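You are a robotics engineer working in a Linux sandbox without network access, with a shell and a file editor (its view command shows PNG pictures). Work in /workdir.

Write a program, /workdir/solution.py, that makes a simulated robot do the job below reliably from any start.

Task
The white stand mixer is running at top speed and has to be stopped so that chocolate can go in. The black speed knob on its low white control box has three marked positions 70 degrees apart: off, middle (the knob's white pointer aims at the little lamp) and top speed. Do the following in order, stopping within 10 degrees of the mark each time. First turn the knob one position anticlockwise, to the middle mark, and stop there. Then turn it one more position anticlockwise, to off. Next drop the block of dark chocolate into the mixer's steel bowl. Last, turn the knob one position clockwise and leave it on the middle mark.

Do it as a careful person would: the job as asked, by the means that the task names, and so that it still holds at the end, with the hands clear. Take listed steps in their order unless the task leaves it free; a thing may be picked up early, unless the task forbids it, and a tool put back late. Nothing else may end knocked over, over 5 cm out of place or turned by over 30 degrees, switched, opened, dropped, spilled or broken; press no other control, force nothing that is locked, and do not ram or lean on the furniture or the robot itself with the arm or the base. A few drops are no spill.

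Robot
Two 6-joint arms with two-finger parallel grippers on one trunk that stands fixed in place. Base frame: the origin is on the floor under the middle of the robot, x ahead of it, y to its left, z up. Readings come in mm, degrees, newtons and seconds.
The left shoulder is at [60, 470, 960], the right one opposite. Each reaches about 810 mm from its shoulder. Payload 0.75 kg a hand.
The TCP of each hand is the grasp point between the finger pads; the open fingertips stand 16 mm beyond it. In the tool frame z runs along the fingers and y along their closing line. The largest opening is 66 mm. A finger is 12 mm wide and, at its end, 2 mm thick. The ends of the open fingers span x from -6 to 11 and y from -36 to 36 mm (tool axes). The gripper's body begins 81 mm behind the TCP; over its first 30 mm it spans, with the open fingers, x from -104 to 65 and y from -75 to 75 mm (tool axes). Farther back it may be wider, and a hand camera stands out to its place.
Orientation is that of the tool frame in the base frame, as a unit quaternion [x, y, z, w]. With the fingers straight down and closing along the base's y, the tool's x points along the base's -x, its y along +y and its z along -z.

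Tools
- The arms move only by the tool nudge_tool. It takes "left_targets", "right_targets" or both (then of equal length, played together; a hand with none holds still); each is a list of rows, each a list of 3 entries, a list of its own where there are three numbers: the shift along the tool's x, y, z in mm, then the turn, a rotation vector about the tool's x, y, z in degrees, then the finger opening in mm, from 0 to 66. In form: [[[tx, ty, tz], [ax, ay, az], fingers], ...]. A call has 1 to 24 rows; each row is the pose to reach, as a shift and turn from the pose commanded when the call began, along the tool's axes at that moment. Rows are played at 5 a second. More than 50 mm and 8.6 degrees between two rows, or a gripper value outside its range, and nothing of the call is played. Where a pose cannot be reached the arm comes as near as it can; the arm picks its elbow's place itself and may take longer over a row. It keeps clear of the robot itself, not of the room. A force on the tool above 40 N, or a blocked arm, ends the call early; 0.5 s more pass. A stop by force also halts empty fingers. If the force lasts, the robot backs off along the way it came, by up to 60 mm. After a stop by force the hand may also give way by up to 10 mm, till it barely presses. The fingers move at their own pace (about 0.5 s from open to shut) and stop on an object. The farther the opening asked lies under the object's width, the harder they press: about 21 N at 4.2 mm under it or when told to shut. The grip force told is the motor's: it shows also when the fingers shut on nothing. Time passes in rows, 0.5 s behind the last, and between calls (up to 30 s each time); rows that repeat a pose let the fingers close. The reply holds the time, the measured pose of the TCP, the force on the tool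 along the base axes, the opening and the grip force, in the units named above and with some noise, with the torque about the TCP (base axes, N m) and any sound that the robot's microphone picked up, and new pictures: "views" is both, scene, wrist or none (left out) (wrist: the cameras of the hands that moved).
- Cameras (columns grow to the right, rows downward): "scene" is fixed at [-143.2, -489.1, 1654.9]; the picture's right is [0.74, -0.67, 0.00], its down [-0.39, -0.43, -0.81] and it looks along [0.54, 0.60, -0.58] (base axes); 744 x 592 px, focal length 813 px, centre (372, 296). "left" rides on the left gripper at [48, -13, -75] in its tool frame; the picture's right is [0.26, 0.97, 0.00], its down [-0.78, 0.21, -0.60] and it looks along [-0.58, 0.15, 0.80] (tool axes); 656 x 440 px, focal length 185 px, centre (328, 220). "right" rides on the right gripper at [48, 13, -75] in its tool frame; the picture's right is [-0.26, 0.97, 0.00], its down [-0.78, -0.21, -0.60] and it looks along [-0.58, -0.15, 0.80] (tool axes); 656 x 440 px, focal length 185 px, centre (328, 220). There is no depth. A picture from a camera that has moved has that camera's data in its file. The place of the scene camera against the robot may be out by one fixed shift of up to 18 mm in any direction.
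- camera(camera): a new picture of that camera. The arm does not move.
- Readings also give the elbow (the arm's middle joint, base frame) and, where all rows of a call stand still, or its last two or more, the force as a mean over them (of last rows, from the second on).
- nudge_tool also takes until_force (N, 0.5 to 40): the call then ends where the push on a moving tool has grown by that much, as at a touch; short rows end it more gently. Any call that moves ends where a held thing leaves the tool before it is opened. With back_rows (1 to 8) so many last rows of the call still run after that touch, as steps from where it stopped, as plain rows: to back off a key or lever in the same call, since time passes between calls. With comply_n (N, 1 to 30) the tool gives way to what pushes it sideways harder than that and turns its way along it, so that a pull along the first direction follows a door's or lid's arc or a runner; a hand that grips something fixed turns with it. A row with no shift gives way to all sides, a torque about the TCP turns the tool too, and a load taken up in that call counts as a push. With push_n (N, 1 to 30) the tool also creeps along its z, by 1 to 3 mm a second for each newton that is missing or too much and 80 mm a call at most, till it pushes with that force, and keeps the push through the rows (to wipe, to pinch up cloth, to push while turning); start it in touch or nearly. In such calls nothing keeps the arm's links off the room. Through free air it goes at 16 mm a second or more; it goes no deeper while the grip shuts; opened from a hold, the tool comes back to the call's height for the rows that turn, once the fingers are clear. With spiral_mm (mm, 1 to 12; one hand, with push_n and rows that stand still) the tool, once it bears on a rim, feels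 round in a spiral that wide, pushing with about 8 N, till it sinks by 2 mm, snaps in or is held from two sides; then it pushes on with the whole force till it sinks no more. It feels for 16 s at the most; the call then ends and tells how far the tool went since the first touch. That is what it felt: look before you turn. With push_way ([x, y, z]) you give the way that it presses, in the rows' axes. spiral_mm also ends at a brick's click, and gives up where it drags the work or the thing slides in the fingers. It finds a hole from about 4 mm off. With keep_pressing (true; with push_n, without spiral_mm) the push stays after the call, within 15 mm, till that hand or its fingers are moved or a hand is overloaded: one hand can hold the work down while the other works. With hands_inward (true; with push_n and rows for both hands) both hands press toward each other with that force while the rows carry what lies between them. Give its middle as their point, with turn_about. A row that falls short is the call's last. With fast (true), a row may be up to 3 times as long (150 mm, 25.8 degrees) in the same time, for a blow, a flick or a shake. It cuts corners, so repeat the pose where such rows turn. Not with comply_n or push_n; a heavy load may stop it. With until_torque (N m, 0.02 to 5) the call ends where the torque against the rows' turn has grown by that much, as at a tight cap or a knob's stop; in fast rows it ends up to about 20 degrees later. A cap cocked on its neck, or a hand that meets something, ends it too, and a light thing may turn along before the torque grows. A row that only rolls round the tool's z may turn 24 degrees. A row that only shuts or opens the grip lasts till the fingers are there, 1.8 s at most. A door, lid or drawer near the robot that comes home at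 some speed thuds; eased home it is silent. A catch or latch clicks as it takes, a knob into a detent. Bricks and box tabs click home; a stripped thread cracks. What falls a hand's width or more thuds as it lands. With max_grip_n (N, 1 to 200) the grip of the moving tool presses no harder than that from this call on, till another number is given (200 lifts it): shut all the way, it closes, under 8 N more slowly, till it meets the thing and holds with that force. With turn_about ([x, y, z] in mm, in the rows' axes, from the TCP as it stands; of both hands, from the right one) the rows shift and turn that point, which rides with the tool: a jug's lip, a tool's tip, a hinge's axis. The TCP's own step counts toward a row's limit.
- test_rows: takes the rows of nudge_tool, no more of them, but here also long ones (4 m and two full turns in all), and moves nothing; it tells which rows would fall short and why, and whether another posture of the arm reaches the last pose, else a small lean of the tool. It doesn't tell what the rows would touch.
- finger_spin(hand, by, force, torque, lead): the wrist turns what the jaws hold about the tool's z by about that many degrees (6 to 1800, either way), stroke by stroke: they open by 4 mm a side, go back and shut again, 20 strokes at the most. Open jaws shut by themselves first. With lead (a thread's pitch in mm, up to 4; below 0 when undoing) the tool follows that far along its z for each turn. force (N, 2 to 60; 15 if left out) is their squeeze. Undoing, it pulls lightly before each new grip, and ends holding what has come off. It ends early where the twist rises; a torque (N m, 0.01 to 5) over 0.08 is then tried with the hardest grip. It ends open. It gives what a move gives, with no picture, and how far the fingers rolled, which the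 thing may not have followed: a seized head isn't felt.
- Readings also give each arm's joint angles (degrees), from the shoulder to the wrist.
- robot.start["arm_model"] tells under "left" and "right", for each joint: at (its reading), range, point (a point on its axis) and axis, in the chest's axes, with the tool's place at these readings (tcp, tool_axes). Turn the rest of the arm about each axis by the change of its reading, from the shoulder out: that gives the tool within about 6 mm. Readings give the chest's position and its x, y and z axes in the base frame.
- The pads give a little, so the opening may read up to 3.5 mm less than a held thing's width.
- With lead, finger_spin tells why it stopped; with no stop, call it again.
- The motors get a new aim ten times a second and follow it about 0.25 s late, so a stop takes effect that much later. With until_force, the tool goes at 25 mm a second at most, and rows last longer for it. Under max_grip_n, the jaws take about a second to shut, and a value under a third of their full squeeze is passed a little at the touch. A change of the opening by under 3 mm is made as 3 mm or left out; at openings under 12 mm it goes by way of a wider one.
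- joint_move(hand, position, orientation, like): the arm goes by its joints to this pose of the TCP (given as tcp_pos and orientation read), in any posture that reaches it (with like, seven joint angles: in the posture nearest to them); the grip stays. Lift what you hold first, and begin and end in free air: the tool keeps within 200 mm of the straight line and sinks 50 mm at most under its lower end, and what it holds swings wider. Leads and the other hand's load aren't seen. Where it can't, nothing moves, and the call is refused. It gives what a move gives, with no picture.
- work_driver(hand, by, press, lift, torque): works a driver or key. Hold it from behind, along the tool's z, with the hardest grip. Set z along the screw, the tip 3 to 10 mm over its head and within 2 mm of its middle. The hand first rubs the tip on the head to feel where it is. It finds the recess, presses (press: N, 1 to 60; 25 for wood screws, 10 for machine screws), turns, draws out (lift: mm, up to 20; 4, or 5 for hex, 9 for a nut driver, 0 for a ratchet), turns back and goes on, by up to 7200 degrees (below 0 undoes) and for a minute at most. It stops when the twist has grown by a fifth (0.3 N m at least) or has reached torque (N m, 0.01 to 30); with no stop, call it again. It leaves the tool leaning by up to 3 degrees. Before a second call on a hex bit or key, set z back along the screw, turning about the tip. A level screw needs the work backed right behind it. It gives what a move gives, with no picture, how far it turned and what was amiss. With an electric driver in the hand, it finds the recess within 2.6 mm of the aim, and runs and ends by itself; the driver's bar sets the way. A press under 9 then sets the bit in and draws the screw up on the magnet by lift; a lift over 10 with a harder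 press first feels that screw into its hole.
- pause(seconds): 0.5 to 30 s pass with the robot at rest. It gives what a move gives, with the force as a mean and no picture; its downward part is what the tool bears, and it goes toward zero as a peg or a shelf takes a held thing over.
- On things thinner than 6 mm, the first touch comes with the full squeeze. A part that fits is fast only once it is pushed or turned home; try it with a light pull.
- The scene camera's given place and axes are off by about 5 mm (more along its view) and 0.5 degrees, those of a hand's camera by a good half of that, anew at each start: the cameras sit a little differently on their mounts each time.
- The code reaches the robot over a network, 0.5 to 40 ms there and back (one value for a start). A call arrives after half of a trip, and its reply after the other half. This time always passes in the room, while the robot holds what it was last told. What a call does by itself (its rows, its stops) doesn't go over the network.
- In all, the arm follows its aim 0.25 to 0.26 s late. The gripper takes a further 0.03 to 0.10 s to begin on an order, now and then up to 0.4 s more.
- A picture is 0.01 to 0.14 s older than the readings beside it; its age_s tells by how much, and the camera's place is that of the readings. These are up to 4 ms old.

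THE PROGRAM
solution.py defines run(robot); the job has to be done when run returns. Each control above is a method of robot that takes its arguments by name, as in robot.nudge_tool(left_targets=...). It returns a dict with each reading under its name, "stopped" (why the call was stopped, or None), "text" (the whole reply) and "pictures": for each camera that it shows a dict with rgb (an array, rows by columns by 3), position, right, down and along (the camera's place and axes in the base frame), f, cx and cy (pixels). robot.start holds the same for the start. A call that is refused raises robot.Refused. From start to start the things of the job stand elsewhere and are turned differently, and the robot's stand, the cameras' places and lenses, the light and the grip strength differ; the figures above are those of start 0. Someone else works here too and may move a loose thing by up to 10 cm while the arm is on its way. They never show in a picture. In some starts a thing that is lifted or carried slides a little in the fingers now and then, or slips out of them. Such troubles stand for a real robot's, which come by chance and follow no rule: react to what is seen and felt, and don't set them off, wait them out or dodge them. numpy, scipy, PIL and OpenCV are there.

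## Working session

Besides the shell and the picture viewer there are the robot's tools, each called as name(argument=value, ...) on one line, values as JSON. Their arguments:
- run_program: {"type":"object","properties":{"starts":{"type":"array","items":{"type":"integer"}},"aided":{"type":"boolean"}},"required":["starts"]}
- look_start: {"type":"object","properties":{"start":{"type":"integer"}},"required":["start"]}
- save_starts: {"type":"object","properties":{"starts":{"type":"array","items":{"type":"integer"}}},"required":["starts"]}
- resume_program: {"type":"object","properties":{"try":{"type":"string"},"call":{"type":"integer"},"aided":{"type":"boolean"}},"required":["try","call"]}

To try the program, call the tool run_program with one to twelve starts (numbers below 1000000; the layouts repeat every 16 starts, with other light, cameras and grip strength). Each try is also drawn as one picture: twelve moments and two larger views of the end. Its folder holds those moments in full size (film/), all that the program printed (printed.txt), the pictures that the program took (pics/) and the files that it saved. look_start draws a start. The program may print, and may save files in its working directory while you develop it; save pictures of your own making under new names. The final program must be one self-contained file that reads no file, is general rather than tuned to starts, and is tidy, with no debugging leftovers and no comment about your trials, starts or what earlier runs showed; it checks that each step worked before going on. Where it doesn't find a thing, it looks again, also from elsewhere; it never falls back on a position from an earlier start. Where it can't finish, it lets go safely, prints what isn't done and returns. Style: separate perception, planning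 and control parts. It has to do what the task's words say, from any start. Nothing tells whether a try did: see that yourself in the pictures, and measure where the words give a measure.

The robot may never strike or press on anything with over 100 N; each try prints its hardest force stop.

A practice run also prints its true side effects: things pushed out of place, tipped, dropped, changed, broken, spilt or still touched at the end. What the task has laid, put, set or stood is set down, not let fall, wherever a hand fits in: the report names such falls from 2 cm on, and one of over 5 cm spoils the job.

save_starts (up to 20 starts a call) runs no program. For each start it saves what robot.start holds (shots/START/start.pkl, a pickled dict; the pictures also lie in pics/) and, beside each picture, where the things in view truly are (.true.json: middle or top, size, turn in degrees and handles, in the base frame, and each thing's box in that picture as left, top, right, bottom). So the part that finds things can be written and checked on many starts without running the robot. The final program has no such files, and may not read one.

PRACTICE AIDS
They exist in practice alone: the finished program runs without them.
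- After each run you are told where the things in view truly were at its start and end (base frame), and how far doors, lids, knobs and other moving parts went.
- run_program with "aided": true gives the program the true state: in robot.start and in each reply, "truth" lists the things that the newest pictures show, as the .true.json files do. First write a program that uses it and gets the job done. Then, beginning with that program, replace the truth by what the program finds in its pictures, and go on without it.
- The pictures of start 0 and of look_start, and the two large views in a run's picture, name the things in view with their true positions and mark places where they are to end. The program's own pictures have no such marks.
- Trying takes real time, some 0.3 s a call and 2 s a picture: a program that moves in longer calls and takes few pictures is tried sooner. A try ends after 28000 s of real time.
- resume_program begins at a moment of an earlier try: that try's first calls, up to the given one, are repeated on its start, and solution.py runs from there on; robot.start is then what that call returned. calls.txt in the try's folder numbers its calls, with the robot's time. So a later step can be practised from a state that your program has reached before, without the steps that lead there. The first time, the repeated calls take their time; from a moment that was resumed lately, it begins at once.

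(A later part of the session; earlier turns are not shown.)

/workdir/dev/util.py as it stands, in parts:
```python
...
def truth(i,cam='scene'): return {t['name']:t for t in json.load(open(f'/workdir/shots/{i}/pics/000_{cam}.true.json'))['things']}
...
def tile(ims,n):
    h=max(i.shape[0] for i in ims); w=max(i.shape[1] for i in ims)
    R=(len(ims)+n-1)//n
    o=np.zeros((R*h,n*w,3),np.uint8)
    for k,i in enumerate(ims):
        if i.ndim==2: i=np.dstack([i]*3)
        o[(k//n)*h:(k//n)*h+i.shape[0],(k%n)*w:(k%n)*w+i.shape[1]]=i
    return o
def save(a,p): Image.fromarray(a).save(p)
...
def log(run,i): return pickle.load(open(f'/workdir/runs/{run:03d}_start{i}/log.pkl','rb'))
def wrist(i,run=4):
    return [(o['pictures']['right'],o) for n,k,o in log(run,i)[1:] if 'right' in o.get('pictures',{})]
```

```bash
cd /workdir
cd dev && cat > p1_geo.py <<'E'
"""Stop the stand mixer in two steps, drop the chocolate in, and restart it on the middle mark.

The file has four parts: geometry and the sizes of the things, perception, planning, control.
Lengths are in mm and angles in degrees.  The mixer's frame has its origin in the middle of the
knob's head, x toward the lamp and z up.  Only the right arm works.
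"""
import itertools
from collections import namedtuple

import cv2
import numpy as np
from scipy import ndimage
from scipy.spatial.transform import Rotation

# ======================================================================================
# Geometry and the sizes of the things
# ======================================================================================

UP = np.array([0.0, 0.0, 1.0])


def turn(vector):
    """The rotation matrix of a rotation vector."""
    return Rotation.from_rotvec(vector, degrees=True).as_matrix()


def turn_of(matrix):
    """The rotation vector of a rotation matrix."""
    return Rotation.from_matrix(matrix).as_rotvec(degrees=True)


def heading(angle):
    """Level unit vectors at these angles from the x axis."""
    a = np.radians(angle)
    return np.stack([np.cos(a), np.sin(a), np.zeros_like(a)], -1)


def bearing(vector):
    return float(np.degrees(np.arctan2(vector[1], vector[0])))


def wrap(angle):
    return (angle + 180.0) % 360.0 - 180.0


class Pose:
    """A rigid placement; calling it maps points from its own frame to the outer one."""

    def __init__(self, p=(0, 0, 0), R=None):
        self.p = np.array(p, float)
        self.R = np.eye(3) if R is None else np.array(R, float)

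    def __call__(self, points):
        return np.asarray(points, float) @ self.R.T + self.p

    def __matmul__(self, other):
        return Pose(self(other.p), self.R @ other.R)

    def local(self, points):
        return (np.asarray(points, float) - self.p) @ self.R

    def inverse(self):
        return Pose(-self.p @ self.R, self.R.T)

    def shifted(self, shift):
        return Pose(self.p + shift, self.R)


def upright(p, yaw):
    return Pose(p, turn(UP * yaw))


def leaning(tilt, azimuth):
    """Tool axes with a level closing line and the wrist leaning from upright toward azimuth."""
    back = heading(azimuth) * np.sin(np.radians(tilt)) + UP * np.cos(np.radians(tilt))
    closing = heading(azimuth - 90.0)
    return np.column_stack([np.cross(back, closing), closing, -back])


def ring(radius, z, x=0.0, count=48):
    return heading(np.arange(count) * 360.0 / count) * radius + (x, 0.0, z)


def corners(xs, ys, zs):
    return np.array(list(itertools.product(xs, ys, zs)), float)


# The marks, as the pointer's angle from the lamp; anticlockwise counts up.
TOP_SPEED, MIDDLE, OFF = -70.0, 0.0, 70.0

KNOB_RADIUS, KNOB_TOP, KNOB_EDGE, STEM_RADIUS = 15.6, 4.9, 2.9, 7.0
DIAL_RADIUS, DIAL_LEVEL = 36.3, -20.0
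LAMP_RADIUS, LAMP = 7.4, np.array([70.3, 0.0, -18.6])
PLATE_MIDDLE, PLATE_HALF = np.array([10.5, 93.1, 254.0]), np.array([42.4, 0.0, 9.8])
TABLE_LEVEL, BASE_LEVEL, BOX_LEVEL = -71.3, -41.3, -21.3
WHISK = np.array([-5.0, 155.0, 0.0])
RIM_RADIUS, RIM_LEVEL = 101.0, 94.2
CHOCOLATE = np.array([60.0, 44.0, 17.0])
CARTON_SIDE, CARTON_HEIGHT = 57.0, 136.0
FULL_OPENING = 66.0
E
cat > p2_see.py <<'E'


# ======================================================================================
# Perception
# ======================================================================================

# A convex body whose outline is looked for.  Its sign is 1 if it is darker than what lies
# around it, -1 if it is lighter and 0 if it may be either; count is the number of probes.
Shape = namedtuple("Shape", "points sign count weight")

MIXER_SHAPES = {
    "knob": Shape(np.vstack([
        ring(KNOB_RADIUS - KNOB_EDGE * (1 - np.cos(a)), side * (KNOB_TOP - KNOB_EDGE * (1 - np.sin(a))))
        for a in np.radians([0, 30, 60, 90]) for side in (-1, 1)]), 1, 50, 1.0),
    "stem": Shape(np.vstack([ring(STEM_RADIUS, DIAL_LEVEL), ring(STEM_RADIUS, -KNOB_TOP)]), 1, 20, 1.0),
    "dial": Shape(ring(DIAL_RADIUS, DIAL_LEVEL, count=90), 0, 50, 0.5),
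    "lamp": Shape(ring(LAMP_RADIUS, LAMP[2], LAMP[0]), 0, 16, 1.0),
    "plate": Shape(PLATE_MIDDLE + PLATE_HALF * corners((-1, 1), (0,), (-1, 1)), 1, 40, 1.0),
}


def sample(image, uv):
    """The image's values at these pixels, 0 outside it."""
    uv = np.asarray(uv, np.float32)
    flat = uv.reshape(-1, uv.shape[-2], 2)
    values = cv2.remap(image, flat[..., 0], flat[..., 1], cv2.INTER_LINEAR)
    return values.reshape(uv.shape[:-1] + image.shape[2:])


def blur(image, sigma):
    return cv2.GaussianBlur(image, (0, 0), sigma)


class View:
    """A picture with its camera; free marks the pixels that the hand does not cover."""

    def __init__(self, picture):
        self.rgb = blur(np.asarray(picture["rgb"], np.float32), 0.6)
        self.grey = self.rgb.mean(2)
        self.free = np.ones_like(self.grey)
        axes = np.column_stack([picture[name] for name in ("right", "down", "along")])
        self.pose = Pose(picture["position"], Rotation.from_matrix(axes).as_matrix())
        self.focal = picture["f"]
        self.centre = np.array([picture["cx"], picture["cy"]]) - 0.5

    def depth(self, points):
        return self.pose.local(points)[..., 2]

    def project(self, points):
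        seen = self.pose.local(points)
        return self.centre + self.focal * seen[..., :2] / np.maximum(seen[..., 2:], 1.0)

    def rays(self, uv):
        """The directions of these pixels, scaled to unit depth."""
        flat = (np.asarray(uv, float) - self.centre) / self.focal
        return np.concatenate([flat, np.ones_like(flat[..., :1])], -1) @ self.pose.R.T

    def on_level(self, uv, z):
        rays = self.rays(uv)
        return self.pose.p + rays * (z - self.pose.p[2]) / rays[..., 2:]

    def paint(self, mask, points, value):
        """Fills the outline of a convex body in a mask."""
        hull = cv2.convexHull(self.project(points).round().astype(np.int32))
        return cv2.fillConvexPoly(mask, hull, value)

    def cover_hand(self, tool, opening):
        """Marks the fingers and the gripper's body as not free."""
        half = opening / 2
        base = corners((-22, 36), (half - 1, half + 30), (-34, -60))
        blade = np.vstack([corners((-3.5, 8.5), (half - 0.7, half + 3), (17,)),
                           corners((-22, 24), (half + 1.5, half + 25), (-42,))])
        slide = corners((-22, 30), (half - 6, half + 40), (-58, -70))
        for part, side in itertools.product((base, blade, slide), (-1, 1)):
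            self.paint(self.free, tool(part * (1, side, 1)), 0)
        self.free[int(0.9 * len(self.free)):] = 0


# ---- fitting outlines ----------------------------------------------------------------

def outline(view, pose, shape):
    """Points of a shape on its outline, in its own frame, and the outline's normals."""
    points = shape.points
    if view.depth(pose(points)).min() < 10:
        return np.zeros((0, 3)), np.zeros((0, 2))
    uv = view.project(pose(points))
    first = cv2.convexHull(uv.astype(np.float32), returnPoints=False).ravel()
    second = np.roll(first, -1)
    sides = uv[second] - uv[first]
    lengths = np.linalg.norm(sides, axis=1) + 1e-9
    ends = np.cumsum(lengths)
    at = (np.arange(shape.count) + 0.5) / shape.count * ends[-1]
    k = np.searchsorted(ends, at)
    share = ((ends[k] - at) / lengths[k])[:, None]
    normals = np.column_stack([sides[k, 1], -sides[k, 0]]) / lengths[k, None]
    return points[first[k]] * share + points[second[k]] * (1 - share), normals


def find_edges(view, image, uv, normals, sign, reach):
    """For each probe: how far out its edge lies, whether there is one, whether it is in view."""
    steps = np.arange(-reach - 1, reach + 1.01, 0.5)
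    lines = uv[:, None] + steps[:, None] * normals[:, None]
    profile, free = sample(image, lines), sample(view.free, lines) > 0.99
    slope = profile[:, 2:] - profile[:, :-2]
    slope = (slope * sign if sign else np.abs(slope)) * (free[:, 2:] & free[:, :-2])
    low, mid, high, steps = slope[:, :-2], slope[:, 1:-1], slope[:, 2:], steps[2:-2]
    peaks = mid * ((mid >= low) & (mid > high) & (low > 0) & (high > 0))
    best = np.arange(len(uv)), np.argmax(peaks * np.exp(-0.5 * (steps / reach) ** 2), 1)
    between = (high - low)[best] / np.maximum((2 * mid - low - high)[best], 1e-6)
    found = peaks[best] > (6.0 if sign else 2.5)
    return steps[best[1]] + 0.25 * np.clip(between, -1, 1), found, free[:, free.shape[1] // 2]


Fit = namedtuple("Fit", "x pose support")


def fit_outlines(views, shapes, place, spread, reaches, start=None, image=lambda view: view.grey):
    """Moves a thing, placed at place(x), until its outlines lie on the pictures' edges.

    x is expected within spread of zero.  Edges are looked for within each of the reaches
    (pixels) in turn.  The support tells, for each shape, what share of it lies on an edge.
    """
    spread = np.asarray(spread, float)
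    x = np.zeros(len(spread)) if start is None else np.array(start, float)
    images = [image(view) for view in views]
    for reach in reaches:
        probes = []
        for (view, values), (name, shape) in itertools.product(zip(views, images), shapes.items()):
            points, normals = outline(view, place(x), shape)
            if len(points):
                uv = view.project(place(x)(points))
                offset, found, _ = find_edges(view, values, uv, normals, shape.sign, reach)
                edges = uv + offset[:, None] * normals
                probes.append((name, view, points[found], normals[found], edges[found]))
        if not probes:
            return Fit(x, place(x), dict.fromkeys(shapes, 0.0))

        def misses(trial):
            pose = place(trial)
            return np.concatenate([((view.project(pose(points)) - edges) * normals).sum(1)
                                   for _, view, points, normals, edges in probes])

        names = np.concatenate([[probe[0]] * len(probe[2]) for probe in probes])
        trust = np.array([shapes[name].weight for name in names]) ** 2
        for _ in range(3):
            miss = misses(x)
            slopes = np.column_stack([(misses(x + step) - miss) / 0.01 for step in np.eye(len(x)) * 0.01])
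            weighted = slopes.T * trust / (1 + (4 * miss / reach) ** 2)
            x = x - np.linalg.solve(weighted @ slopes + np.diag(spread ** -2), weighted @ miss + x / spread ** 2)
    close = np.abs(misses(x)) < 0.9
    support = {name: close[names == name].sum() / (shape.count * len(views)) for name, shape in shapes.items()}
    return Fit(x, place(x), support)


def best_start(views, shapes, place, trials, limit=25.0):
    """The trial x at which the shapes' outlines meet the most edges."""
    scores = np.zeros(len(trials))
    poses = [place(x) for x in trials]
    for view in views:
        smooth = blur(view.grey, 1.0)
        gradient = np.dstack(np.gradient(smooth)[::-1]) * view.free[..., None]
        for shape in shapes:
            points, normals = outline(view, place(np.zeros(trials.shape[1])), shape)
            if len(points):
                uv = view.project(np.array([pose(points) for pose in poses]))
                slope = (sample(gradient, uv) * normals).sum(-1)
                scores += np.clip(slope * shape.sign if shape.sign else np.abs(slope), -limit, limit).sum(1)
    return trials[np.argmax(scores)]


def grid(radius, step, first, second):
    """Trials on a square grid that two directions in the space of x span."""
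    steps = np.arange(-radius, radius + step / 2, step)
    return np.array([a * np.asarray(first) + b * np.asarray(second) for a in steps for b in steps])


# ---- the hand's camera ---------------------------------------------------------------

def find_mount(picture, tool, opening):
    """The true place of the hand's camera in the tool frame, from where the fingertips show."""
    view = View(picture)
    view.pose = tool.inverse() @ view.pose
    half = opening / 2
    tip = np.vstack([corners((-2.4, 7.5), (half, half + 1.7), (16,)),
                     corners((-12.1, 13.8), (half + 2.5, half + 14), (-14,))])
    shapes = {side: Shape(tip * (1, side, 1), 1, 70, 1.0) for side in (-1, 1)}
    across = np.pad(view.pose.R.T[:2], ((0, 0), (0, 0)))
    start = best_start([view], shapes.values(), Pose, grid(10, 1, *across))
    fit = fit_outlines([view], shapes, Pose, [4, 4, 4], (8, 5, 3, 2, 2), start)
    return view.pose.shifted(-fit.x) if min(fit.support.values()) > 0.35 else None


# ---- the mixer -----------------------------------------------------------------------

def dark_spots(view, count):
    """Middles and radii of the round dark spots that have a light surrounding."""
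    light = np.log(view.grey + 15)
    sigmas = 2.4 * 1.25 ** np.arange(9)
    stack = np.array([blur(light, 1.6 * s) - blur(light, s) for s in sigmas]) * view.free
    level, row, column = np.nonzero((stack == ndimage.maximum_filter(stack, (3, 7, 7))) & (stack > 0.06))
    middles, radii = np.column_stack([column, row]).astype(float), 1.75 * sigmas[level]
    if not len(radii):
        return []
    circle = ring(1, 0, count=16)[:, :2] * radii[:, None, None]
    contrast = (np.percentile(sample(light, middles[:, None] + 1.7 * circle), 25, axis=1)
                - np.median(sample(light, middles[:, None] + 0.5 * circle), axis=1))
    return [(middles[k], radii[k]) for k in np.argsort(-contrast)[:count] if contrast[k] > 0.2]


def find_mixer(view):
    """The mixer's pose, from a dark knob that has the name plate and lamp in their places."""
    light = np.log(view.grey + 15)
    rim = np.array([(x, 0, z) for x in (-0.8, -0.4, 0, 0.4, 0.8) for z in (-1, 1)] + [(-1, 0, 0), (1, 0, 0)])
    outward = np.sign(rim) * (np.abs(rim) == 1)
    border = PLATE_MIDDLE + rim * PLATE_HALF
    probes = np.vstack([border + 6 * outward, border - 5 * outward, ring(14, LAMP[2], LAMP[0], 6), LAMP])
    yaws = np.arange(0.0, 360.0, 3.0)
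    turned = np.array([upright((0, 0, 0), yaw)(probes) for yaw in yaws])
    guesses = []
    for middle, radius in dark_spots(view, 12):
        depths = view.focal * KNOB_RADIUS / radius * np.geomspace(0.7, 1.5, 70)
        knobs = view.pose.p + depths[:, None] * view.rays(middle)
        uv = view.project(knobs[:, None, None] + turned)
        values, free = sample(light, uv), sample(view.free, uv) > 0.99
        plate = np.clip(values[..., :12] - values[..., 12:24], -0.3, 0.6) * free[..., :12] * free[..., 12:24]
        lamp = np.clip(values[..., 30] - values[..., 24:30].mean(-1), 0, 0.15) * free[..., 24:].all(-1)
        faces_us = heading(yaws - 90) @ -view.rays(middle) > 0
        scores = (plate.mean(-1) + lamp) * faces_us
        i, j = np.unravel_index(np.argmax(scores), scores.shape)
        guesses.append((scores[i, j], knobs[i], yaws[j]))
    best, best_score = None, 0.0
    for _, knob, yaw in sorted(guesses, key=lambda guess: -guess[0])[:4]:
        fit = fit_outlines([view], MIXER_SHAPES, lambda x: upright(knob + x[:3], yaw + x[3]),
                           [20, 20, 20, 5], (5, 4, 3, 2, 2))
        score = fit.support["knob"] + fit.support["plate"] + 0.5 * fit.support["lamp"]
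        if min(fit.support["knob"], fit.support["plate"]) > 0.5 and score > max(best_score, 1.5):
            best, best_score = fit.pose, score
    return best


def locate_hand(view, tool, mixer, shift, tilt):
    """The tool's true pose, from how the mixer shows in its camera; None if it does not show.

    tool is the pose believed so far, which may be off by about shift and tilt.
    """
    def corrected(x):
        return Pose(tool.p + x[:3], tool.R @ turn(x[3:]))

    def place(x):
        return tool @ corrected(x).inverse() @ mixer

    sight = (mixer.p - view.pose.p) / np.linalg.norm(mixer.p - view.pose.p)
    side = np.cross(sight, view.pose.R[:, 1])
    side /= np.linalg.norm(side)
    step = 1.5 * view.depth(mixer.p) / view.focal
    trials = grid(3 * shift + 4 * step, step, np.r_[side, 0, 0, 0], np.r_[np.cross(sight, side), 0, 0, 0])
    start = best_start([view], [MIXER_SHAPES["knob"], MIXER_SHAPES["stem"]], place, trials)
    spread = [shift] * 3 + [tilt] * 3
    bold = {name: shape for name, shape in MIXER_SHAPES.items() if name != "dial"}
    start = fit_outlines([view], bold, place, spread, (10, 6), start).x
    fit = fit_outlines([view], MIXER_SHAPES, place, spread, (4, 3, 2, 2), start)
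    return corrected(fit.x) if fit.support["knob"] > 0.5 else None


def pointer_angle(view, mixer):
    """The white pointer's angle from the lamp, or None if it does not show."""
    angles = np.arange(-180.0, 180.0)
    spokes = heading(angles)[:, None] * np.linspace(6, 12.5, 14)[:, None] + UP * POINTER_LEVEL
    light = sample(view.grey, view.project(mixer(spokes))).mean(1)
    best, dark = np.argmax(light), np.median(light)
    if light[best] < dark + 25:
        return None
    away = wrap(angles - angles[best])
    weights = np.maximum(light - (dark + light[best]) / 2, 0) * (np.abs(away) < 35)
    return float(angles[best] + weights @ away / weights.sum())

POINTER_LEVEL = 5.2
E
cat > build.sh <<'E'
cd /workdir/dev; cat p1_geo.py p2_see.py p3_plan.py p4_ctl.py 2>/dev/null > sol.py
E
sh build.sh; cat > e1.py <<'E'
from sol import *
import util as U, time, pickle
np.set_printoptions(suppress=True,linewidth=200,precision=1)
def tool(o,h='right'): return Pose(o[h+'_tcp_pos'],Rotation.from_quat(o[h+'_orientation']).as_matrix())
def Ktrue(i): return np.array(U.truth(i)['cream mixer speed dial']['handles'][0])-[0,0,.7]
def show(M,i): return 'None' if M is None else str(np.r_[M.p-Ktrue(i),bearing(M.R[:,0])])
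if __name__=='__main__':
    mounts=pickle.load(open('mounts.pkl','rb')) if 0 else None
    for i in range(20):
        t=time.time(); s='%2d scene %s'%(i,show(find_mixer(View(U.start(i)['pictures']['scene'])),i))
        if i in U.RUNS:
            L=U.log(4,i); s+=' home '+show(find_mixer(View(L[1][2]['pictures']['scene'])),i)
            W=U.wrist(i); c,o=W[1]; T=tool(o); m=find_mount(c,T,66); m0=find_mount(W[0][0],tool(W[0][1]),66)
            v=View(c); s+=' mount %s %s'%(None if m is None else m.p-T.local(v.pose.p),None if m0 is None else m0.p-T.local(v.pose.p))
            v.pose=T@m; v.cover_hand(T,66); s+=' wrist '+show(find_mixer(v),i)
        print(s,'%.1fs'%(time.time()-t))
E
python3 e1.py
```

```text
 0 scene [-4.1 10.8  5.1  0. ] 0.4s
 1 scene None home None mount [-3.2 -0.9 -3.1] [-3.2 -1.2 -2.9] wrist [-5.8 12.  22.8 -7.9] 1.2s
 2 scene [14.   7.4  8.8 -0.6] home [14.   7.4  8.8 -0.6] mount [-0.4 -1.2  2.5] [-0.3 -1.3  2.4] wrist None 1.2s
 3 scene [-2.4  1.5 -0.3 -0.4] 0.4s
 4 scene [ 1.1 18.2  0.8 -0.3] home [ 1.  18.   1.  -0.3] mount [ 4.  -2.9 -2.3] [ 4.1 -2.8 -2.4] wrist [11.9 -5.9 -9.1 -5.4] 1.2s
 5 scene [7.3 1.2 8.8 0.7] home [7.3 1.2 8.8 0.7] mount [-2.4 -0.5  1.3] [-2.4 -0.3  1.1] wrist [-21.6  17.8  -1.7   7.6] 1.2s
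 6 scene None 0.4s
 7 scene None home None mount [ 0.2 -2.6  0.9] [ 0.2 -2.6  0.8] wrist [-9.8 13.1 17.3 -3.8] 1.2s
 8 scene [-10.5  -0.   -9.4  -0.5] home [-10.4   0.   -9.5  -0.5] mount [-5.4  0.2  1.9] [-5.6  0.   1.8] wrist [13.8 -6.9  2.5 -1.5] 1.2s
 9 scene None 0.4s
10 scene [-2.9  0.6 -5.   0.1] home [-2.9  0.6 -5.   0.2] mount [-0.2  0.6 -1.4] [-0.2  0.6 -1.5] wrist None 1.1s
11 scene [ 1005.1 -2443.2  -206.   -161.9] home [ 1004.7 -2442.9  -206.   -162. ] mount [ 1.6  4.1 -0. ] [ 1.8  4.2 -0.3] wrist [-1.1  3.4 -5.9 -0.4] 1.2s
12 scene None home None mount [-0.1  0.4  0.5] [-0.2  0.3  0.3] wrist [ -5.    3.1 -14.6  -0.6] 1.2s
13 scene None home [-1.3 -3.7  0.7  0.2] mount [-1.   0.3  0.4] [-0.9  0.2  0.4] wrist None 1.2s
14 scene [-2.3  0.4  9.1 -1.3] home [-2.4  0.4  9.2 -1.2] mount [-4.8  0.4 -3.2] [-4.9  0.2 -3.3] wrist [ 6.6  2.6 34.9 -8.7] 1.2s
15 scene [-9.5 -1.7  0.3  0.4] home [-9.6 -1.7  0.4  0.4] mount [-1.5 -1.7  0.7] [-1.6 -1.7  0.6] wrist [ 13.4  92.4 -17.  -20.7] 1.2s
16 scene [ 1.9 -1.2 -7.4 -1. ] 0.4s
17 scene None 0.5s
18 scene None 0.4s
19 scene [2.7 8.2 3.  0.7] 0.4s
```

```bash
cd /workdir/dev && cat > v1.py <<'E'
from e1 import *
ims=[]
for i in (1,6,7,9,11,12,17,18):
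    c=U.start(i)['pictures']['scene']; v=View(c); z=c['rgb'].copy()
    for m,r in dark_spots(v,12): cv2.circle(z,tuple(m.astype(int)),int(r),(255,0,0),1)
    u=v.project(Ktrue(i)); cv2.drawMarker(z,tuple((u+[0,25]).astype(int)),(0,0,255),0,8); cv2.putText(z,str(i),(5,25),0,.8,(255,0,0),2)
    ims.append(cv2.resize(z,None,fx=.67,fy=.67,interpolation=cv2.INTER_AREA))
U.save(U.tile(ims,4),'a.png')
E
python3 v1.py
```

```text
(no output)
```

View /workdir/dev/a.png

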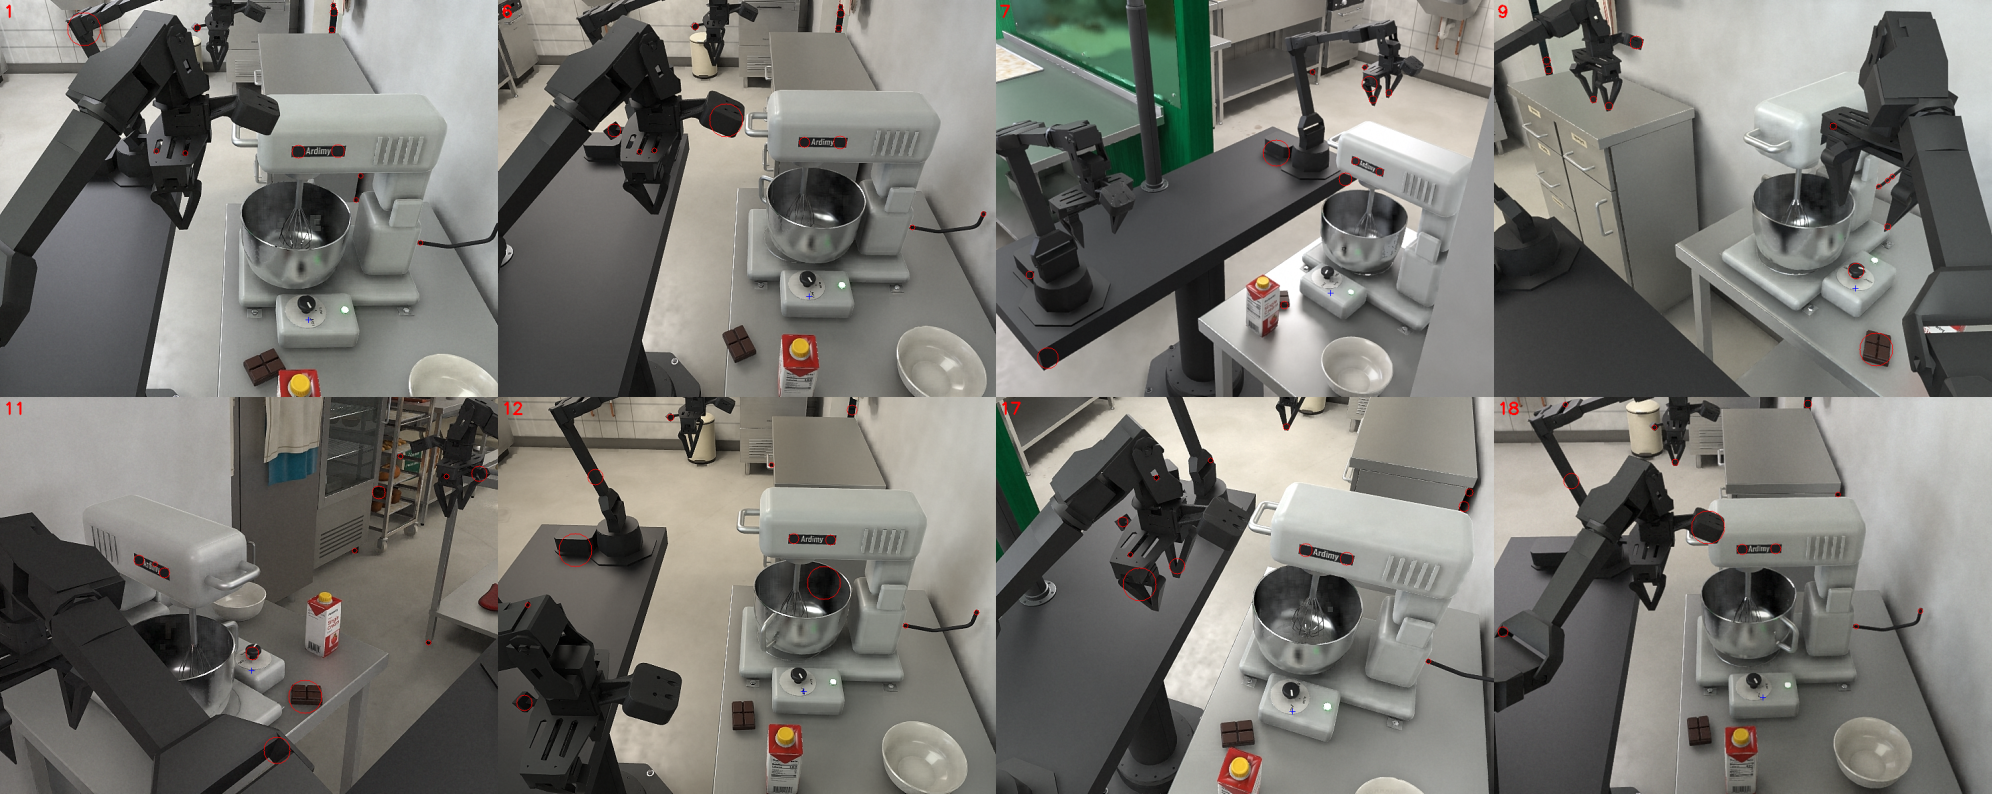

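```bash
cd /workdir/dev && python3 - <<'E'
s=open('p2_see.py').read()
a=s.index("def dark_spots"); b=s.index("def locate_hand")
s=s[:a]+'''def knob_candidates(view, count=30):
    """Where round dark spots in light surroundings would lie, were they as large as the knob."""
    light = np.log(cv2.morphologyEx(view.grey, cv2.MORPH_OPEN, np.ones((3, 3))) + 15)
    sigmas = 2.4 * 1.25 ** np.arange(9)
    stack = np.array([blur(light, 1.6 * s) - blur(light, s) for s in sigmas]) * view.free
    level, row, column = np.nonzero((stack == ndimage.maximum_filter(stack, (3, 7, 7))) & (stack > 0.06))
    if not len(level):
        return []
    middles, radii = np.column_stack([column, row]).astype(float), 1.9 * sigmas[level]
    circle = ring(1, 0, count=16)[:, :2] * radii[:, None, None]
    contrast = (np.percentile(sample(light, middles[:, None] + 1.6 * circle), 25, axis=1)
                - np.median(sample(light, middles[:, None] + 0.5 * circle), axis=1))
    places = view.pose.p + view.rays(middles) * (view.focal * KNOB_RADIUS / radii)[:, None]
    near = np.linalg.norm(places - WORK_MIDDLE, axis=1) < WORK_RADIUS
    return [places[k] for k in np.argsort(-contrast) if near[k] and contrast[k] > 0.2][:count]


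def plate_and_lamp(view, light, spot, plate):
    """The score, place and yaw with which a knob on the sight line through spot fits best."""
    rim = np.array([(x, 0, z) for x in (-0.8, -0.4, 0, 0.4, 0.8) for z in (-1, 1)] + [(-1, 0, 0), (1, 0, 0)])
    border, outward = plate + rim * PLATE_HALF, rim * (np.abs(rim) == 1)
    probes = np.vstack([border + 6 * outward, border - 5 * outward, ring(14, LAMP[2], LAMP[0], 6), LAMP])
    sight = spot - view.pose.p
    yaws = np.arange(0.0, 360.0, 3.0)
    yaws = yaws[np.sign(plate[1] - WHISK[1]) * heading(yaws + 90) @ sight < 0]
    knobs = view.pose.p + np.geomspace(0.7, 1.5, 70)[:, None] * sight
    uv = view.project(knobs[:, None, None] + np.array([upright((0, 0, 0), yaw)(probes) for yaw in yaws]))
    values, free = sample(light, uv), sample(view.free, uv) > 0.99
    darker = np.clip(values[..., :12] - values[..., 12:24], -0.3, 0.6) * free[..., :12] * free[..., 12:24]
    lighter = np.clip(values[..., 30] - values[..., 24:30].mean(-1), 0, 0.15) * free[..., 24:].all(-1)
    scores = darker.mean(-1) + lighter
    i, j = np.unravel_index(np.argmax(scores), scores.shape)
    return scores[i, j], knobs[i], yaws[j]


def find_mixer(view, tilt):
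    """The mixer's pose, from a dark knob that has a name plate and the lamp in their places.

    The camera may lean by about tilt from where it is read, and so may the pose that is found.
    """
    light = np.log(view.grey + 15)
    guesses = [(*plate_and_lamp(view, light, spot, plate), plate) for spot in knob_candidates(view) for plate in PLATES]
    best, best_score = None, 1.4
    for _, knob, yaw, plate in sorted(guesses, key=lambda guess: -guess[0])[:6]:
        def place(x):
            return Pose(knob + x[:3], turn((x[4], x[5], 0)) @ turn(UP * (yaw + x[3])))

        fit = fit_outlines([view], mixer_shapes(plate), place, [20, 20, 20, 8, tilt, tilt], (5, 4, 3, 3, 2, 2))
        score = fit.support["knob"] + fit.support["plate"] + 0.5 * fit.support["lamp"]
        if min(fit.support["knob"], fit.support["plate"]) > 0.5 and score > best_score:
            best, best_score = fit.pose, score
    return best


'''+s[b:]
a=s.index("MIXER_SHAPES = {"); b=s.index("def sample")
s=s[:a]+'''
def mixer_shapes(plate=PLATES[0]):
    """The parts that the mixer is known by, with one of its two name plates."""
    knob = [ring(KNOB_RADIUS - KNOB_EDGE * (1 - np.cos(a)), side * (KNOB_TOP - KNOB_EDGE * (1 - np.sin(a))))
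            for a in np.radians([0, 30, 60, 90]) for side in (-1, 1)]
    return {
        "knob": Shape(np.vstack(knob), 1, 50, 1.0),
        "stem": Shape(np.vstack([ring(STEM_RADIUS, DIAL_LEVEL), ring(STEM_RADIUS, -KNOB_TOP)]), 1, 20, 1.0),
        "dial": Shape(ring(DIAL_RADIUS, DIAL_LEVEL, count=90), 0, 50, 0.5),
        "lamp": Shape(ring(LAMP_RADIUS, LAMP[2], LAMP[0]), 0, 16, 1.0),
        "plate": Shape(plate + PLATE_HALF * corners((-1, 1), (0,), (-1, 1)), 1, 40, 1.0),
    }


'''+s[b:]
s=s.replace('''    start = best_start([view], [MIXER_SHAPES["knob"], MIXER_SHAPES["stem"]], place, trials)
    spread = [shift] * 3 + [tilt] * 3
    bold = {name: shape for name, shape in MIXER_SHAPES.items() if name != "dial"}
''','''    shapes, spread = mixer_shapes(), [shift] * 3 + [tilt] * 3
    start = best_start([view], [shapes["knob"], shapes["stem"]], place, trials)
    bold = {name: shape for name, shape in shapes.items() if name != "dial"}
''').replace("fit_outlines([view], MIXER_SHAPES, place, spread, (4","fit_outlines([view], shapes, place, spread, (4")
s=s.replace("    across = np.pad(view.pose.R.T[:2], ((0, 0), (0, 0)))\n","").replace("grid(10, 1, *across)","grid(10, 1, *view.pose.R.T[:2])")
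open('p2_see.py','w').write(s)
s=open('p1_geo.py').read()
s=s.replace("PLATE_MIDDLE, PLATE_HALF = np.array([10.5, 93.1, 254.0]), np.array([42.4, 0.0, 9.8])","PLATES = np.array([(10.5, 93.1, 254.0), (10.5, 216.9, 254.0)])\nPLATE_HALF = np.array([42.4, 0.0, 9.8])")
s+='''
# The space in front of the robot in which the mixer is looked for, in the base frame.
WORK_MIDDLE, WORK_RADIUS = np.array([400.0, 0.0, 950.0]), 900.0
'''
open('p1_geo.py','w').write(s)
s=open('e1.py').read()
s=s.replace("['scene'])),i)","['scene']),.5),i)").replace("find_mixer(v)","find_mixer(v,3)")
s=s.replace("; s+=' mount %s %s'%(None if m is None else m.p-T.local(v.pose.p),None if m0 is None else m0.p-T.local(v.pose.p))","")
s=s.replace("        print(s,","""            for j in(3,4):
                c,o=W[j]; T=tool(o); v=View(c); v.pose=T@m; v.cover_hand(T,66); s+=' v%d '%j+show(find_mixer(v,3),i)
        print(s,""").replace("str(np.r_[M.p-Ktrue(i),bearing(M.R[:,0])])","str(np.r_[M.p-Ktrue(i),bearing(M.R[:,0])].round().astype(int))")
open('e1.py','w').write(s)
E
sh build.sh; python3 e1.py
```

```text
 0 scene [-5 10  6  0] 0.8s
 1 scene [-4 -4  5  0] home [-4 -4  5  0] wrist [-3 17 19 -1] v3 [-10   5   4  -1] v4 [173 188  94  10] 3.5s
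 2 scene [10  5 12  0] home [10  5 12  0] wrist [-2  8  7  2] v3 [-2  3  4  1] v4 [-1  1  2  1] 3.2s
 3 scene [-3  1  0  0] 0.7s
 4 scene [-1 16  4  0] home [ 0 16  3  0] wrist [12 -7 -8 -1] v3 [ 2 -2 -3 -2] v4 [ 0 -4  2 -3] 3.2s
 5 scene [7 1 9 0] home [7 1 9 0] wrist [-22  17  -1   6] v3 [-2 -3 -3  4] v4 [ 1 -4 -6  4] 2.9s
 6 scene [-3  2  2  0] 0.7s
 7 scene None home None wrist [-7 17 15  0] v3 [-6  0 -1  1] v4 [-1 -6 -7  0] 3.3s
 8 scene [-10   0  -9   0] home [-10   0  -9   0] wrist [14 -7  2 -1] v3 [ 5  4  4 -2] v4 [ 3  4  6 -1] 3.4s
 9 scene None 0.7s
10 scene [-3  1 -5  0] home [-3  1 -5  0] wrist [202 224   0 128] v3 [4 6 4 1] v4 [0 8 5 1] 3.0s
11 scene None home None wrist [-2  2 -5  1] v3 [ 0 -1 -2  0] v4 [ 2 -1 -1  0] 3.2s
12 scene [-12  -2   3   0] home [-12  -2   3   0] wrist [ -7   1 -13   1] v3 [-1 -4 -6  1] v4 [ 1 -2 -7  1] 3.1s
13 scene None home [-1 -4  1  0] wrist [182 205   5  45] v3 [3 6 5 2] v4 [0 7 6 2] 3.1s
14 scene [-3  0 10 -1] home [-3  0 10 -1] wrist [12 10 30 -2] v3 [-6  7  7 -3] v4 [416 372 226  -1] 3.2s
15 scene [-9 -1  0  0] home [-9 -1 -1  0] wrist [ -4   1 -11  -1] v3 [-2 -5 -7 -1] v4 [ 2 -4 -6 -1] 3.5s
16 scene [ 0 -3 -5  0] 0.7s
17 scene [-4  2 11  0] 0.7s
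18 scene [-20  -3   7   0] 0.7s
19 scene [3 8 3 0] 0.8s
```

```bash
cd /workdir/dev && cat > e2.py <<'E'
from e1 import *
import sol
def diag(view,tilt,K):
    light = np.log(view.grey + 15)
    cands=knob_candidates(view)
    rank=[k for k,c in enumerate(cands) if np.linalg.norm(view.project(c)-view.project(K))<14]
    guesses = [(*plate_and_lamp(view, light, spot, plate), plate) for spot in cands for plate in PLATES]
    out='rank%s'%rank
    for sc, knob, yaw, plate in sorted(guesses, key=lambda guess: -guess[0])[:6]:
        def place(x): return Pose(knob + x[:3], turn((x[4], x[5], 0)) @ turn(UP * (yaw + x[3])))
        fit = fit_outlines([view], mixer_shapes(plate), place, [20, 20, 20, 8, tilt, tilt], (5, 4, 3, 3, 2, 2))
        ok=np.linalg.norm(fit.pose.p-K)<45
        if ok or min(fit.support['knob'],fit.support['plate'])>.4: out+='\n    %s %.2f %s'%('TRUE ' if ok else 'false',sc,np.array(list(fit.support.values())).round(2).tolist())
    return out
for i in (7,11): print(i,'scene',diag(View(U.start(i)['pictures']['scene']),.5,Ktrue(i)))
for i,j in ((10,1),(13,1),(1,4),(14,4),(4,1),(11,1),(14,1)):
    W=U.wrist(i); c,o=W[1]; m=find_mount(c,tool(o),66)
    c,o=W[j]; T=tool(o); v=View(c); v.pose=T@m; v.cover_hand(T,66); print(i,j,diag(v,3,Ktrue(i)))
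E
python3 e2.py
```

```text
7 scene rank[]
    false 0.56 [0.66, 0.05, 0.24, 0.0, 0.5]
11 scene rank[2]
10 1 rank[4]
    false 0.64 [0.54, 0.35, 0.36, 0.69, 0.9]
    false 0.61 [0.52, 0.3, 0.36, 0.75, 0.52]
    false 0.61 [0.52, 0.15, 0.42, 0.44, 0.45]
    false 0.60 [0.56, 0.2, 0.4, 0.94, 0.8]
    false 0.54 [0.58, 0.1, 0.42, 0.62, 0.65]
    false 0.53 [0.5, 0.75, 0.16, 0.44, 0.72]
13 1 rank[9, 25]
    false 0.63 [0.44, 0.45, 0.46, 0.44, 0.92]
    false 0.61 [0.56, 0.0, 0.32, 0.44, 0.68]
    false 0.54 [0.46, 0.3, 0.4, 0.56, 0.85]
1 4 rank[2]
    false 0.53 [0.72, 0.3, 0.44, 0.75, 0.62]
14 4 rank[1]
    false 0.54 [0.68, 0.0, 0.46, 0.56, 0.72]
    false 0.46 [0.52, 0.25, 0.26, 1.0, 0.75]
4 1 rank[5]
    false 0.61 [0.7, 0.1, 0.18, 0.44, 0.98]
    false 0.55 [0.6, 0.1, 0.44, 0.25, 0.57]
    TRUE  0.52 [0.86, 0.7, 0.88, 1.0, 1.0]
11 1 rank[7]
    false 0.51 [0.44, 0.45, 0.4, 0.38, 0.7]
    TRUE  0.37 [0.74, 0.65, 0.66, 1.0, 0.57]
14 1 rank[5]
    false 0.66 [0.62, 0.1, 0.36, 0.75, 0.5]
    false 0.59 [0.76, 0.0, 0.48, 0.69, 0.62]
    TRUE  0.58 [0.88, 0.7, 0.86, 1.0, 1.0]
    false 0.54 [0.6, 0.0, 0.54, 0.31, 0.78]
    false 0.54 [0.72, 0.4, 0.36, 0.69, 0.57]
```

```bash
cd /workdir/dev && python3 - <<'E'
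s=open('p2_see.py').read()
a=s.index("def plate_and_lamp"); b=s.index("def locate_hand")
s=s[:a]+'''def stands_on_dial(view, knob):
    """Whether a knob at this place is dark and has an evenly light dial around it."""
    around = view.project(knob + ring(31, DIAL_LEVEL, count=24))
    hidden = np.linalg.norm(around - view.project(knob), axis=1) < 1.3 * view.focal * KNOB_RADIUS / view.depth(knob)
    dial = sample(view.grey * view.free, around[~hidden]) if (~hidden).sum() > 8 else np.zeros(1)
    dim, bright = np.percentile(dial, (25, 85))
    return bright < 1.4 * dim and np.median(sample(view.grey, view.project(knob + ring(10, 0)))) < 0.6 * dim


def plate_and_lamp(view, spot, plate):
    """The score, place and yaw with which a knob on the sight line through spot fits best."""
    rim = np.array([(x, 0, z) for x in (-0.8, -0.4, 0, 0.4, 0.8) for z in (-1, 1)] + [(-1, 0, 0), (1, 0, 0)])
    border, outward = plate + rim * PLATE_HALF, rim * (np.abs(rim) == 1)
    probes = np.vstack([border + 6 * outward, border - 5 * outward, ring(15, LAMP[2], LAMP[0], 6), LAMP])
    sight = spot - view.pose.p
    yaws = np.arange(0.0, 360.0, 2.0)
    yaws = yaws[np.sign(plate[1] - WHISK[1]) * heading(yaws + 90) @ sight < 0]
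    knobs = view.pose.p + np.geomspace(0.85, 1.18, 40)[:, None] * sight
    uv = view.project(knobs[:, None, None] + np.array([upright((0, 0, 0), yaw)(probes) for yaw in yaws]))
    values, free = sample(np.log(view.grey + 15), uv), sample(view.free, uv) > 0.99
    darker = np.clip(values[..., :12] - values[..., 12:24], -0.6, 0.6) * free[..., :12] * free[..., 12:24]
    lighter = np.clip(values[..., 30] - values[..., 24:30].max(-1), 0, 0.15) * free[..., 24:].all(-1)
    scores = np.maximum(darker.mean(-1) - 0.2, 0) + 3 * lighter
    i, j = np.unravel_index(np.argmax(scores), scores.shape)
    return scores[i, j], knobs[i], yaws[j]


def find_mixer(view, tilt):
    """The mixer's pose, from a dark knob on a dial with the lamp or a name plate in its place.

    The camera may lean by about tilt from where it is read, and so may the pose that is found.
    """
    knob_shapes = {name: mixer_shapes()[name] for name in ("knob", "stem")}
    best, best_score = None, 2.9
    for spot in knob_candidates(view):
        fit = fit_outlines([view], knob_shapes, Pose(spot).shifted, [200, 200, 200], (6, 4, 3, 2))
        if fit.support["knob"] < 0.6 or not stands_on_dial(view, fit.pose.p):
            continue
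        for plate in PLATES:
            _, knob, yaw = plate_and_lamp(view, fit.pose.p, plate)

            def place(x):
                return Pose(knob + x[:3], turn((x[4], x[5], 0)) @ turn(UP * (yaw + x[3])))

            whole = fit_outlines([view], mixer_shapes(plate), place, [20, 20, 20, 8, tilt, tilt], (5, 4, 3, 3, 2, 2))
            score = sum(whole.support.values())
            if max(whole.support["lamp"], whole.support["plate"]) > 0.7 and score > best_score:
                best, best_score = whole.pose, score
    return best


'''+s[b:]
s=s.replace('"""The score, place and yaw with which','"""The place and yaw with which').replace("return scores[i, j], knobs[i], yaws[j]","return knobs[i], yaws[j]").replace("_, knob, yaw = plate_and_lamp","knob, yaw = plate_and_lamp")
open('p2_see.py','w').write(s)
E
sh build.sh; python3 e1.py
```

```text
 0 scene [-5 10  6  0] 0.4s
 1 scene [-4 -4  5  0] home [-4 -4  5  0] wrist [-2 17 19 -1] v3 [-10   5   4  -1] v4 [-5 -2 -3 -2] 2.1s
 2 scene [11  6 11  0] home [11  6 11  0] wrist None v3 [-2  3  4  1] v4 [-1  1  2  1] 2.0s
 3 scene [-3  1  0  0] 0.4s
 4 scene [ 0 17  3  0] home [ 0 17  3  0] wrist None v3 [ 2 -2 -3 -2] v4 None 2.1s
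 5 scene [7 1 9 0] home [7 1 9 0] wrist None v3 [-2 -3 -3  4] v4 [ 1 -3 -6  4] 2.1s
 6 scene [-3  2  2  0] 0.6s
 7 scene None home None wrist [-7 18 14  1] v3 [-6  0 -1  0] v4 [-1 -6 -7  0] 2.4s
 8 scene [-10   0 -10   0] home [-10   0 -10   0] wrist [14 -6  2 -1] v3 [ 5  4  4 -2] v4 [ 3  4  6 -1] 2.2s
 9 scene None 0.4s
10 scene None home None wrist [ 8 -1  1  1] v3 [4 6 4 1] v4 [0 8 6 1] 2.2s
11 scene [ 4 -8  3 -2] home [  7 -11   0  -1] wrist None v3 [ 0 -1 -2  0] v4 [ 2 -1 -1  0] 2.1s
12 scene [-12  -2   3   0] home [-12  -2   3   0] wrist None v3 [-1 -4 -6  1] v4 None 2.4s
13 scene None home [-2 -4  2  0] wrist None v3 [3 6 5 2] v4 [0 7 6 2] 1.8s
14 scene [-3  0 10 -1] home [-3  0 10 -1] wrist [13 11 30 -2] v3 [-6  7  7 -3] v4 None 2.0s
15 scene [-9 -1  0  0] home [-9 -1  0  0] wrist [ -4   1 -11  -1] v3 [-2 -5 -7 -1] v4 [ 2 -4 -6 -1] 2.4s
16 scene [ 0 -2 -5  0] 0.4s
17 scene [-4  2 11  0] 0.4s
18 scene [-20  -3   7   0] 0.5s
19 scene [3 8 3 0] 0.5s
```

```bash
cd /workdir/dev && cat > e2.py <<'E'
from e1 import *
def diag(view,tilt,K):
    ks = {name: mixer_shapes()[name] for name in ("knob", "stem")}
    out=''
    for spot in knob_candidates(view):
        if np.linalg.norm(view.project(spot)-view.project(K))>16: continue
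        fit = fit_outlines([view], ks, Pose(spot).shifted, [200, 200, 200], (6, 4, 3, 2)); knob=fit.pose.p
        around = view.project(knob + ring(31, DIAL_LEVEL, count=24))
        hidden = np.linalg.norm(around - view.project(knob), axis=1) < 1.3 * view.focal * KNOB_RADIUS / view.depth(knob)
        dial = sample(view.grey * view.free, around[~hidden])
        out+=' | d0 %.2f d %.2f sup %.2f dial %s knob %.0f %s'%(view.depth(spot)/view.depth(K),view.depth(knob)/view.depth(K),fit.support['knob'],np.percentile(dial,(25,85)).round(),np.median(sample(view.grey, view.project(knob + ring(10, 0)))),stands_on_dial(view,knob))
        kn,yaw=plate_and_lamp(view,knob,PLATES[0])
        def place(x): return Pose(kn + x[:3], turn((x[4], x[5], 0)) @ turn(UP * (yaw + x[3])))
        whole = fit_outlines([view], mixer_shapes(), place, [20, 20, 20, 8, tilt, tilt], (5, 4, 3, 3, 2, 2))
        out+=' yaw %d %s'%(yaw,np.array(list(whole.support.values())).round(2).tolist())
    return out
for i in (7,9,10): print(i,'scene',diag(View(U.start(i)['pictures']['scene']),.5,Ktrue(i)))
for i,j in ((2,1),(4,1),(5,1),(11,1),(12,1),(13,1),(4,4),(12,4),(14,4)):
    W=U.wrist(i); c,o=W[1]; m=find_mount(c,tool(o),66)
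    c,o=W[j]; T=tool(o); v=View(c); v.pose=T@m; v.cover_hand(T,66); print(i,j,diag(v,3,Ktrue(i)))
E
python3 e2.py
```

```text
7 scene 
9 scene  | d0 0.85 d 0.98 sup 0.84 dial [166. 204.] knob 51 True yaw 2 [0.44, 0.2, 0.44, 0.69, 0.22]
10 scene  | d0 0.74 d 0.86 sup 0.36 dial [150. 201.] knob 37 True yaw 358 [0.84, 0.35, 0.96, 0.94, 1.0]
2 1  | d0 1.32 d 1.30 sup 0.54 dial [178. 205.] knob 52 True yaw 336 [0.52, 0.6, 0.44, 0.44, 0.52]
4 1  | d0 1.08 d 1.53 sup 0.68 dial [202. 215.] knob 68 True yaw 48 [0.64, 0.8, 0.42, 0.5, 0.57]
5 1  | d0 1.09 d 1.43 sup 0.66 dial [219. 244.] knob 73 True yaw 54 [0.68, 0.35, 0.44, 0.31, 0.28]
11 1  | d0 1.15 d 1.53 sup 0.56 dial [206. 232.] knob 69 True yaw 58 [0.46, 0.7, 0.38, 0.81, 0.0]
12 1  | d0 1.16 d 1.51 sup 0.70 dial [188. 229.] knob 67 True yaw 328 [0.54, 0.6, 0.48, 0.31, 0.32] | d0 0.92 d 1.14 sup 0.64 dial [122. 139.] knob 69 True yaw 256 [0.46, 0.1, 0.42, 1.0, 0.0]
13 1  | d0 1.23 d 1.27 sup 0.54 dial [191. 212.] knob 56 True yaw 56 [0.46, 0.5, 0.3, 0.88, 0.25] | d0 1.23 d 1.35 sup 0.58 dial [ 56. 167.] knob 63 False yaw 326 [0.56, 0.35, 0.4, 0.56, 0.1]
4 4  | d0 1.08 d 1.24 sup 0.40 dial [147. 162.] knob 40 True yaw 326 [0.34, 0.25, 0.26, 0.44, 0.08] | d0 2.12 d 2.40 sup 0.84 dial [126. 147.] knob 30 True yaw 316 [0.64, 0.05, 0.56, 0.31, 0.22]
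12 4  | d0 1.08 d 1.25 sup 0.42 dial [192. 211.] knob 56 True yaw 12 [0.38, 0.4, 0.46, 0.12, 0.12]
14 4  | d0 0.87 d 1.00 sup 0.86 dial [204. 215.] knob 64 True yaw 358 [0.86, 0.4, 0.74, 0.56, 0.6]
```

```bash
cd /workdir/dev && python3 - <<'E'
s=open('p2_see.py').read()
a=s.index("def plate_and_lamp"); b=s.index("def locate_hand")
s=s[:a]+'''def mixer_guesses(view, spot, plate):
    """Places and yaws, for a knob on the sight line through spot, that explain plate and lamp."""
    rim = np.array([(x, 0, z) for x in (-0.8, -0.4, 0, 0.4, 0.8) for z in (-1, 1)] + [(-1, 0, 0), (1, 0, 0)])
    border, outward = plate + rim * PLATE_HALF, rim * (np.abs(rim) == 1)
    probes = np.vstack([border + 6 * outward, border - 5 * outward, ring(16, LAMP[2], LAMP[0], 6), LAMP])
    sight = spot - view.pose.p
    yaws = np.arange(0.0, 360.0, 3.0)
    yaws = yaws[np.sign(plate[1] - WHISK[1]) * heading(yaws + 90) @ sight < 0]
    knobs = view.pose.p + np.geomspace(0.65, 1.55, 75)[:, None] * sight
    uv = view.project(knobs[:, None, None] + np.array([upright((0, 0, 0), yaw)(probes) for yaw in yaws]))
    values, free = sample(np.log(view.grey + 15), uv), sample(view.free, uv) > 0.99
    darker = (np.clip(values[..., :12] - values[..., 12:24], -0.6, 0.6) * free[..., :12] * free[..., 12:24]).mean(-1)
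    lighter = (values[..., 30] - np.median(values[..., 24:30], -1)) * free[..., 24:].all(-1)
    lighter = np.clip(lighter - values[..., 24:30].std(-1), -0.15, 0.15)
    best = {np.unravel_index(np.argmax(score), score.shape) for score in (darker + lighter, lighter + 0.05 * darker)}
    return [(knobs[i], yaws[j]) for i, j in best]


def find_mixer(view, tilt):
    """The mixer's pose, from a dark knob on a dial with the lamp or a name plate in its place.

    The camera may lean by about tilt from where it is read, and so may the pose that is found.
    """
    best, best_score = None, 2.9
    for spot, plate in itertools.product(knob_candidates(view), PLATES):
        for knob, yaw in mixer_guesses(view, spot, plate):
            if not stands_on_dial(view, knob):
                continue

            def place(x):
                return Pose(knob + x[:3], turn((x[4], x[5], 0)) @ turn(UP * (yaw + x[3])))

            fit = fit_outlines([view], mixer_shapes(plate), place, [20, 20, 20, 8, tilt, tilt], (4, 3, 3, 2, 2))
            support, score = fit.support, sum(fit.support.values())
            if min(support["knob"], max(support["lamp"], support["plate"])) > 0.65 and score > best_score:
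                best, best_score = fit.pose, score
    return best


'''+s[b:]
open('p2_see.py','w').write(s)
E
sh build.sh; python3 e1.py
```

```text
 0 scene [-5 10  6  0] 1.0s
 1 scene [-4 -4  5  0] home [-4 -4  5  0] wrist [-2 17 19 -1] v3 [-10   5   4  -1] v4 None 4.9s
 2 scene [10  6 12  0] home [10  6 12  0] wrist [-3  7  7  2] v3 [-2  3  4  1] v4 [-1  1  2  1] 4.7s
 3 scene [-3  1  0  0] 0.9s
 4 scene [-1 16  4  0] home [ 0 16  4  0] wrist [12 -7 -9 -1] v3 [ 2 -2 -3 -2] v4 None 4.7s
 5 scene [7 1 9 0] home [7 1 9 0] wrist None v3 [-2 -3 -3  4] v4 [ 1 -3 -6  4] 4.2s
 6 scene [-3  2  3  0] 1.2s
 7 scene None home None wrist [-12   9  19   4] v3 [-6  0 -1  0] v4 [-1 -6 -7  0] 4.7s
 8 scene [-10   0  -9   0] home [-10   0  -9   0] wrist [14 -6  2 -1] v3 [ 5  4  4 -2] v4 [ 3  4  6 -1] 4.4s
 9 scene None 1.2s
10 scene [-3  1 -5  0] home [-3  1 -5  0] wrist [ 8 -1  1  2] v3 [4 6 4 1] v4 [0 8 6 1] 4.3s
11 scene None home None wrist [-2  2 -5  1] v3 [ 0 -1 -2  0] v4 [ 2 -1 -1  0] 4.8s
12 scene [-12  -2   3   0] home [-12  -2   3   0] wrist [ -7   1 -13   1] v3 [-1 -4 -6  1] v4 None 4.7s
13 scene None home [-2 -4  2  0] wrist None v3 [3 6 5 2] v4 [0 7 6 2] 4.3s
14 scene [-2  0  9 -1] home [-2  0 10 -1] wrist [12 11 30 -2] v3 [-6  7  7 -3] v4 None 4.6s
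15 scene [-9 -1  0  0] home [-9 -1 -1  0] wrist None v3 [-2 -5 -7 -1] v4 [ 2 -4 -6 -1] 4.8s
16 scene [ 0 -3 -5  0] 0.9s
17 scene [-4  2 11  0] 0.9s
18 scene [-20  -3   7   0] 1.1s
19 scene [3 8 3 0] 1.0s
```

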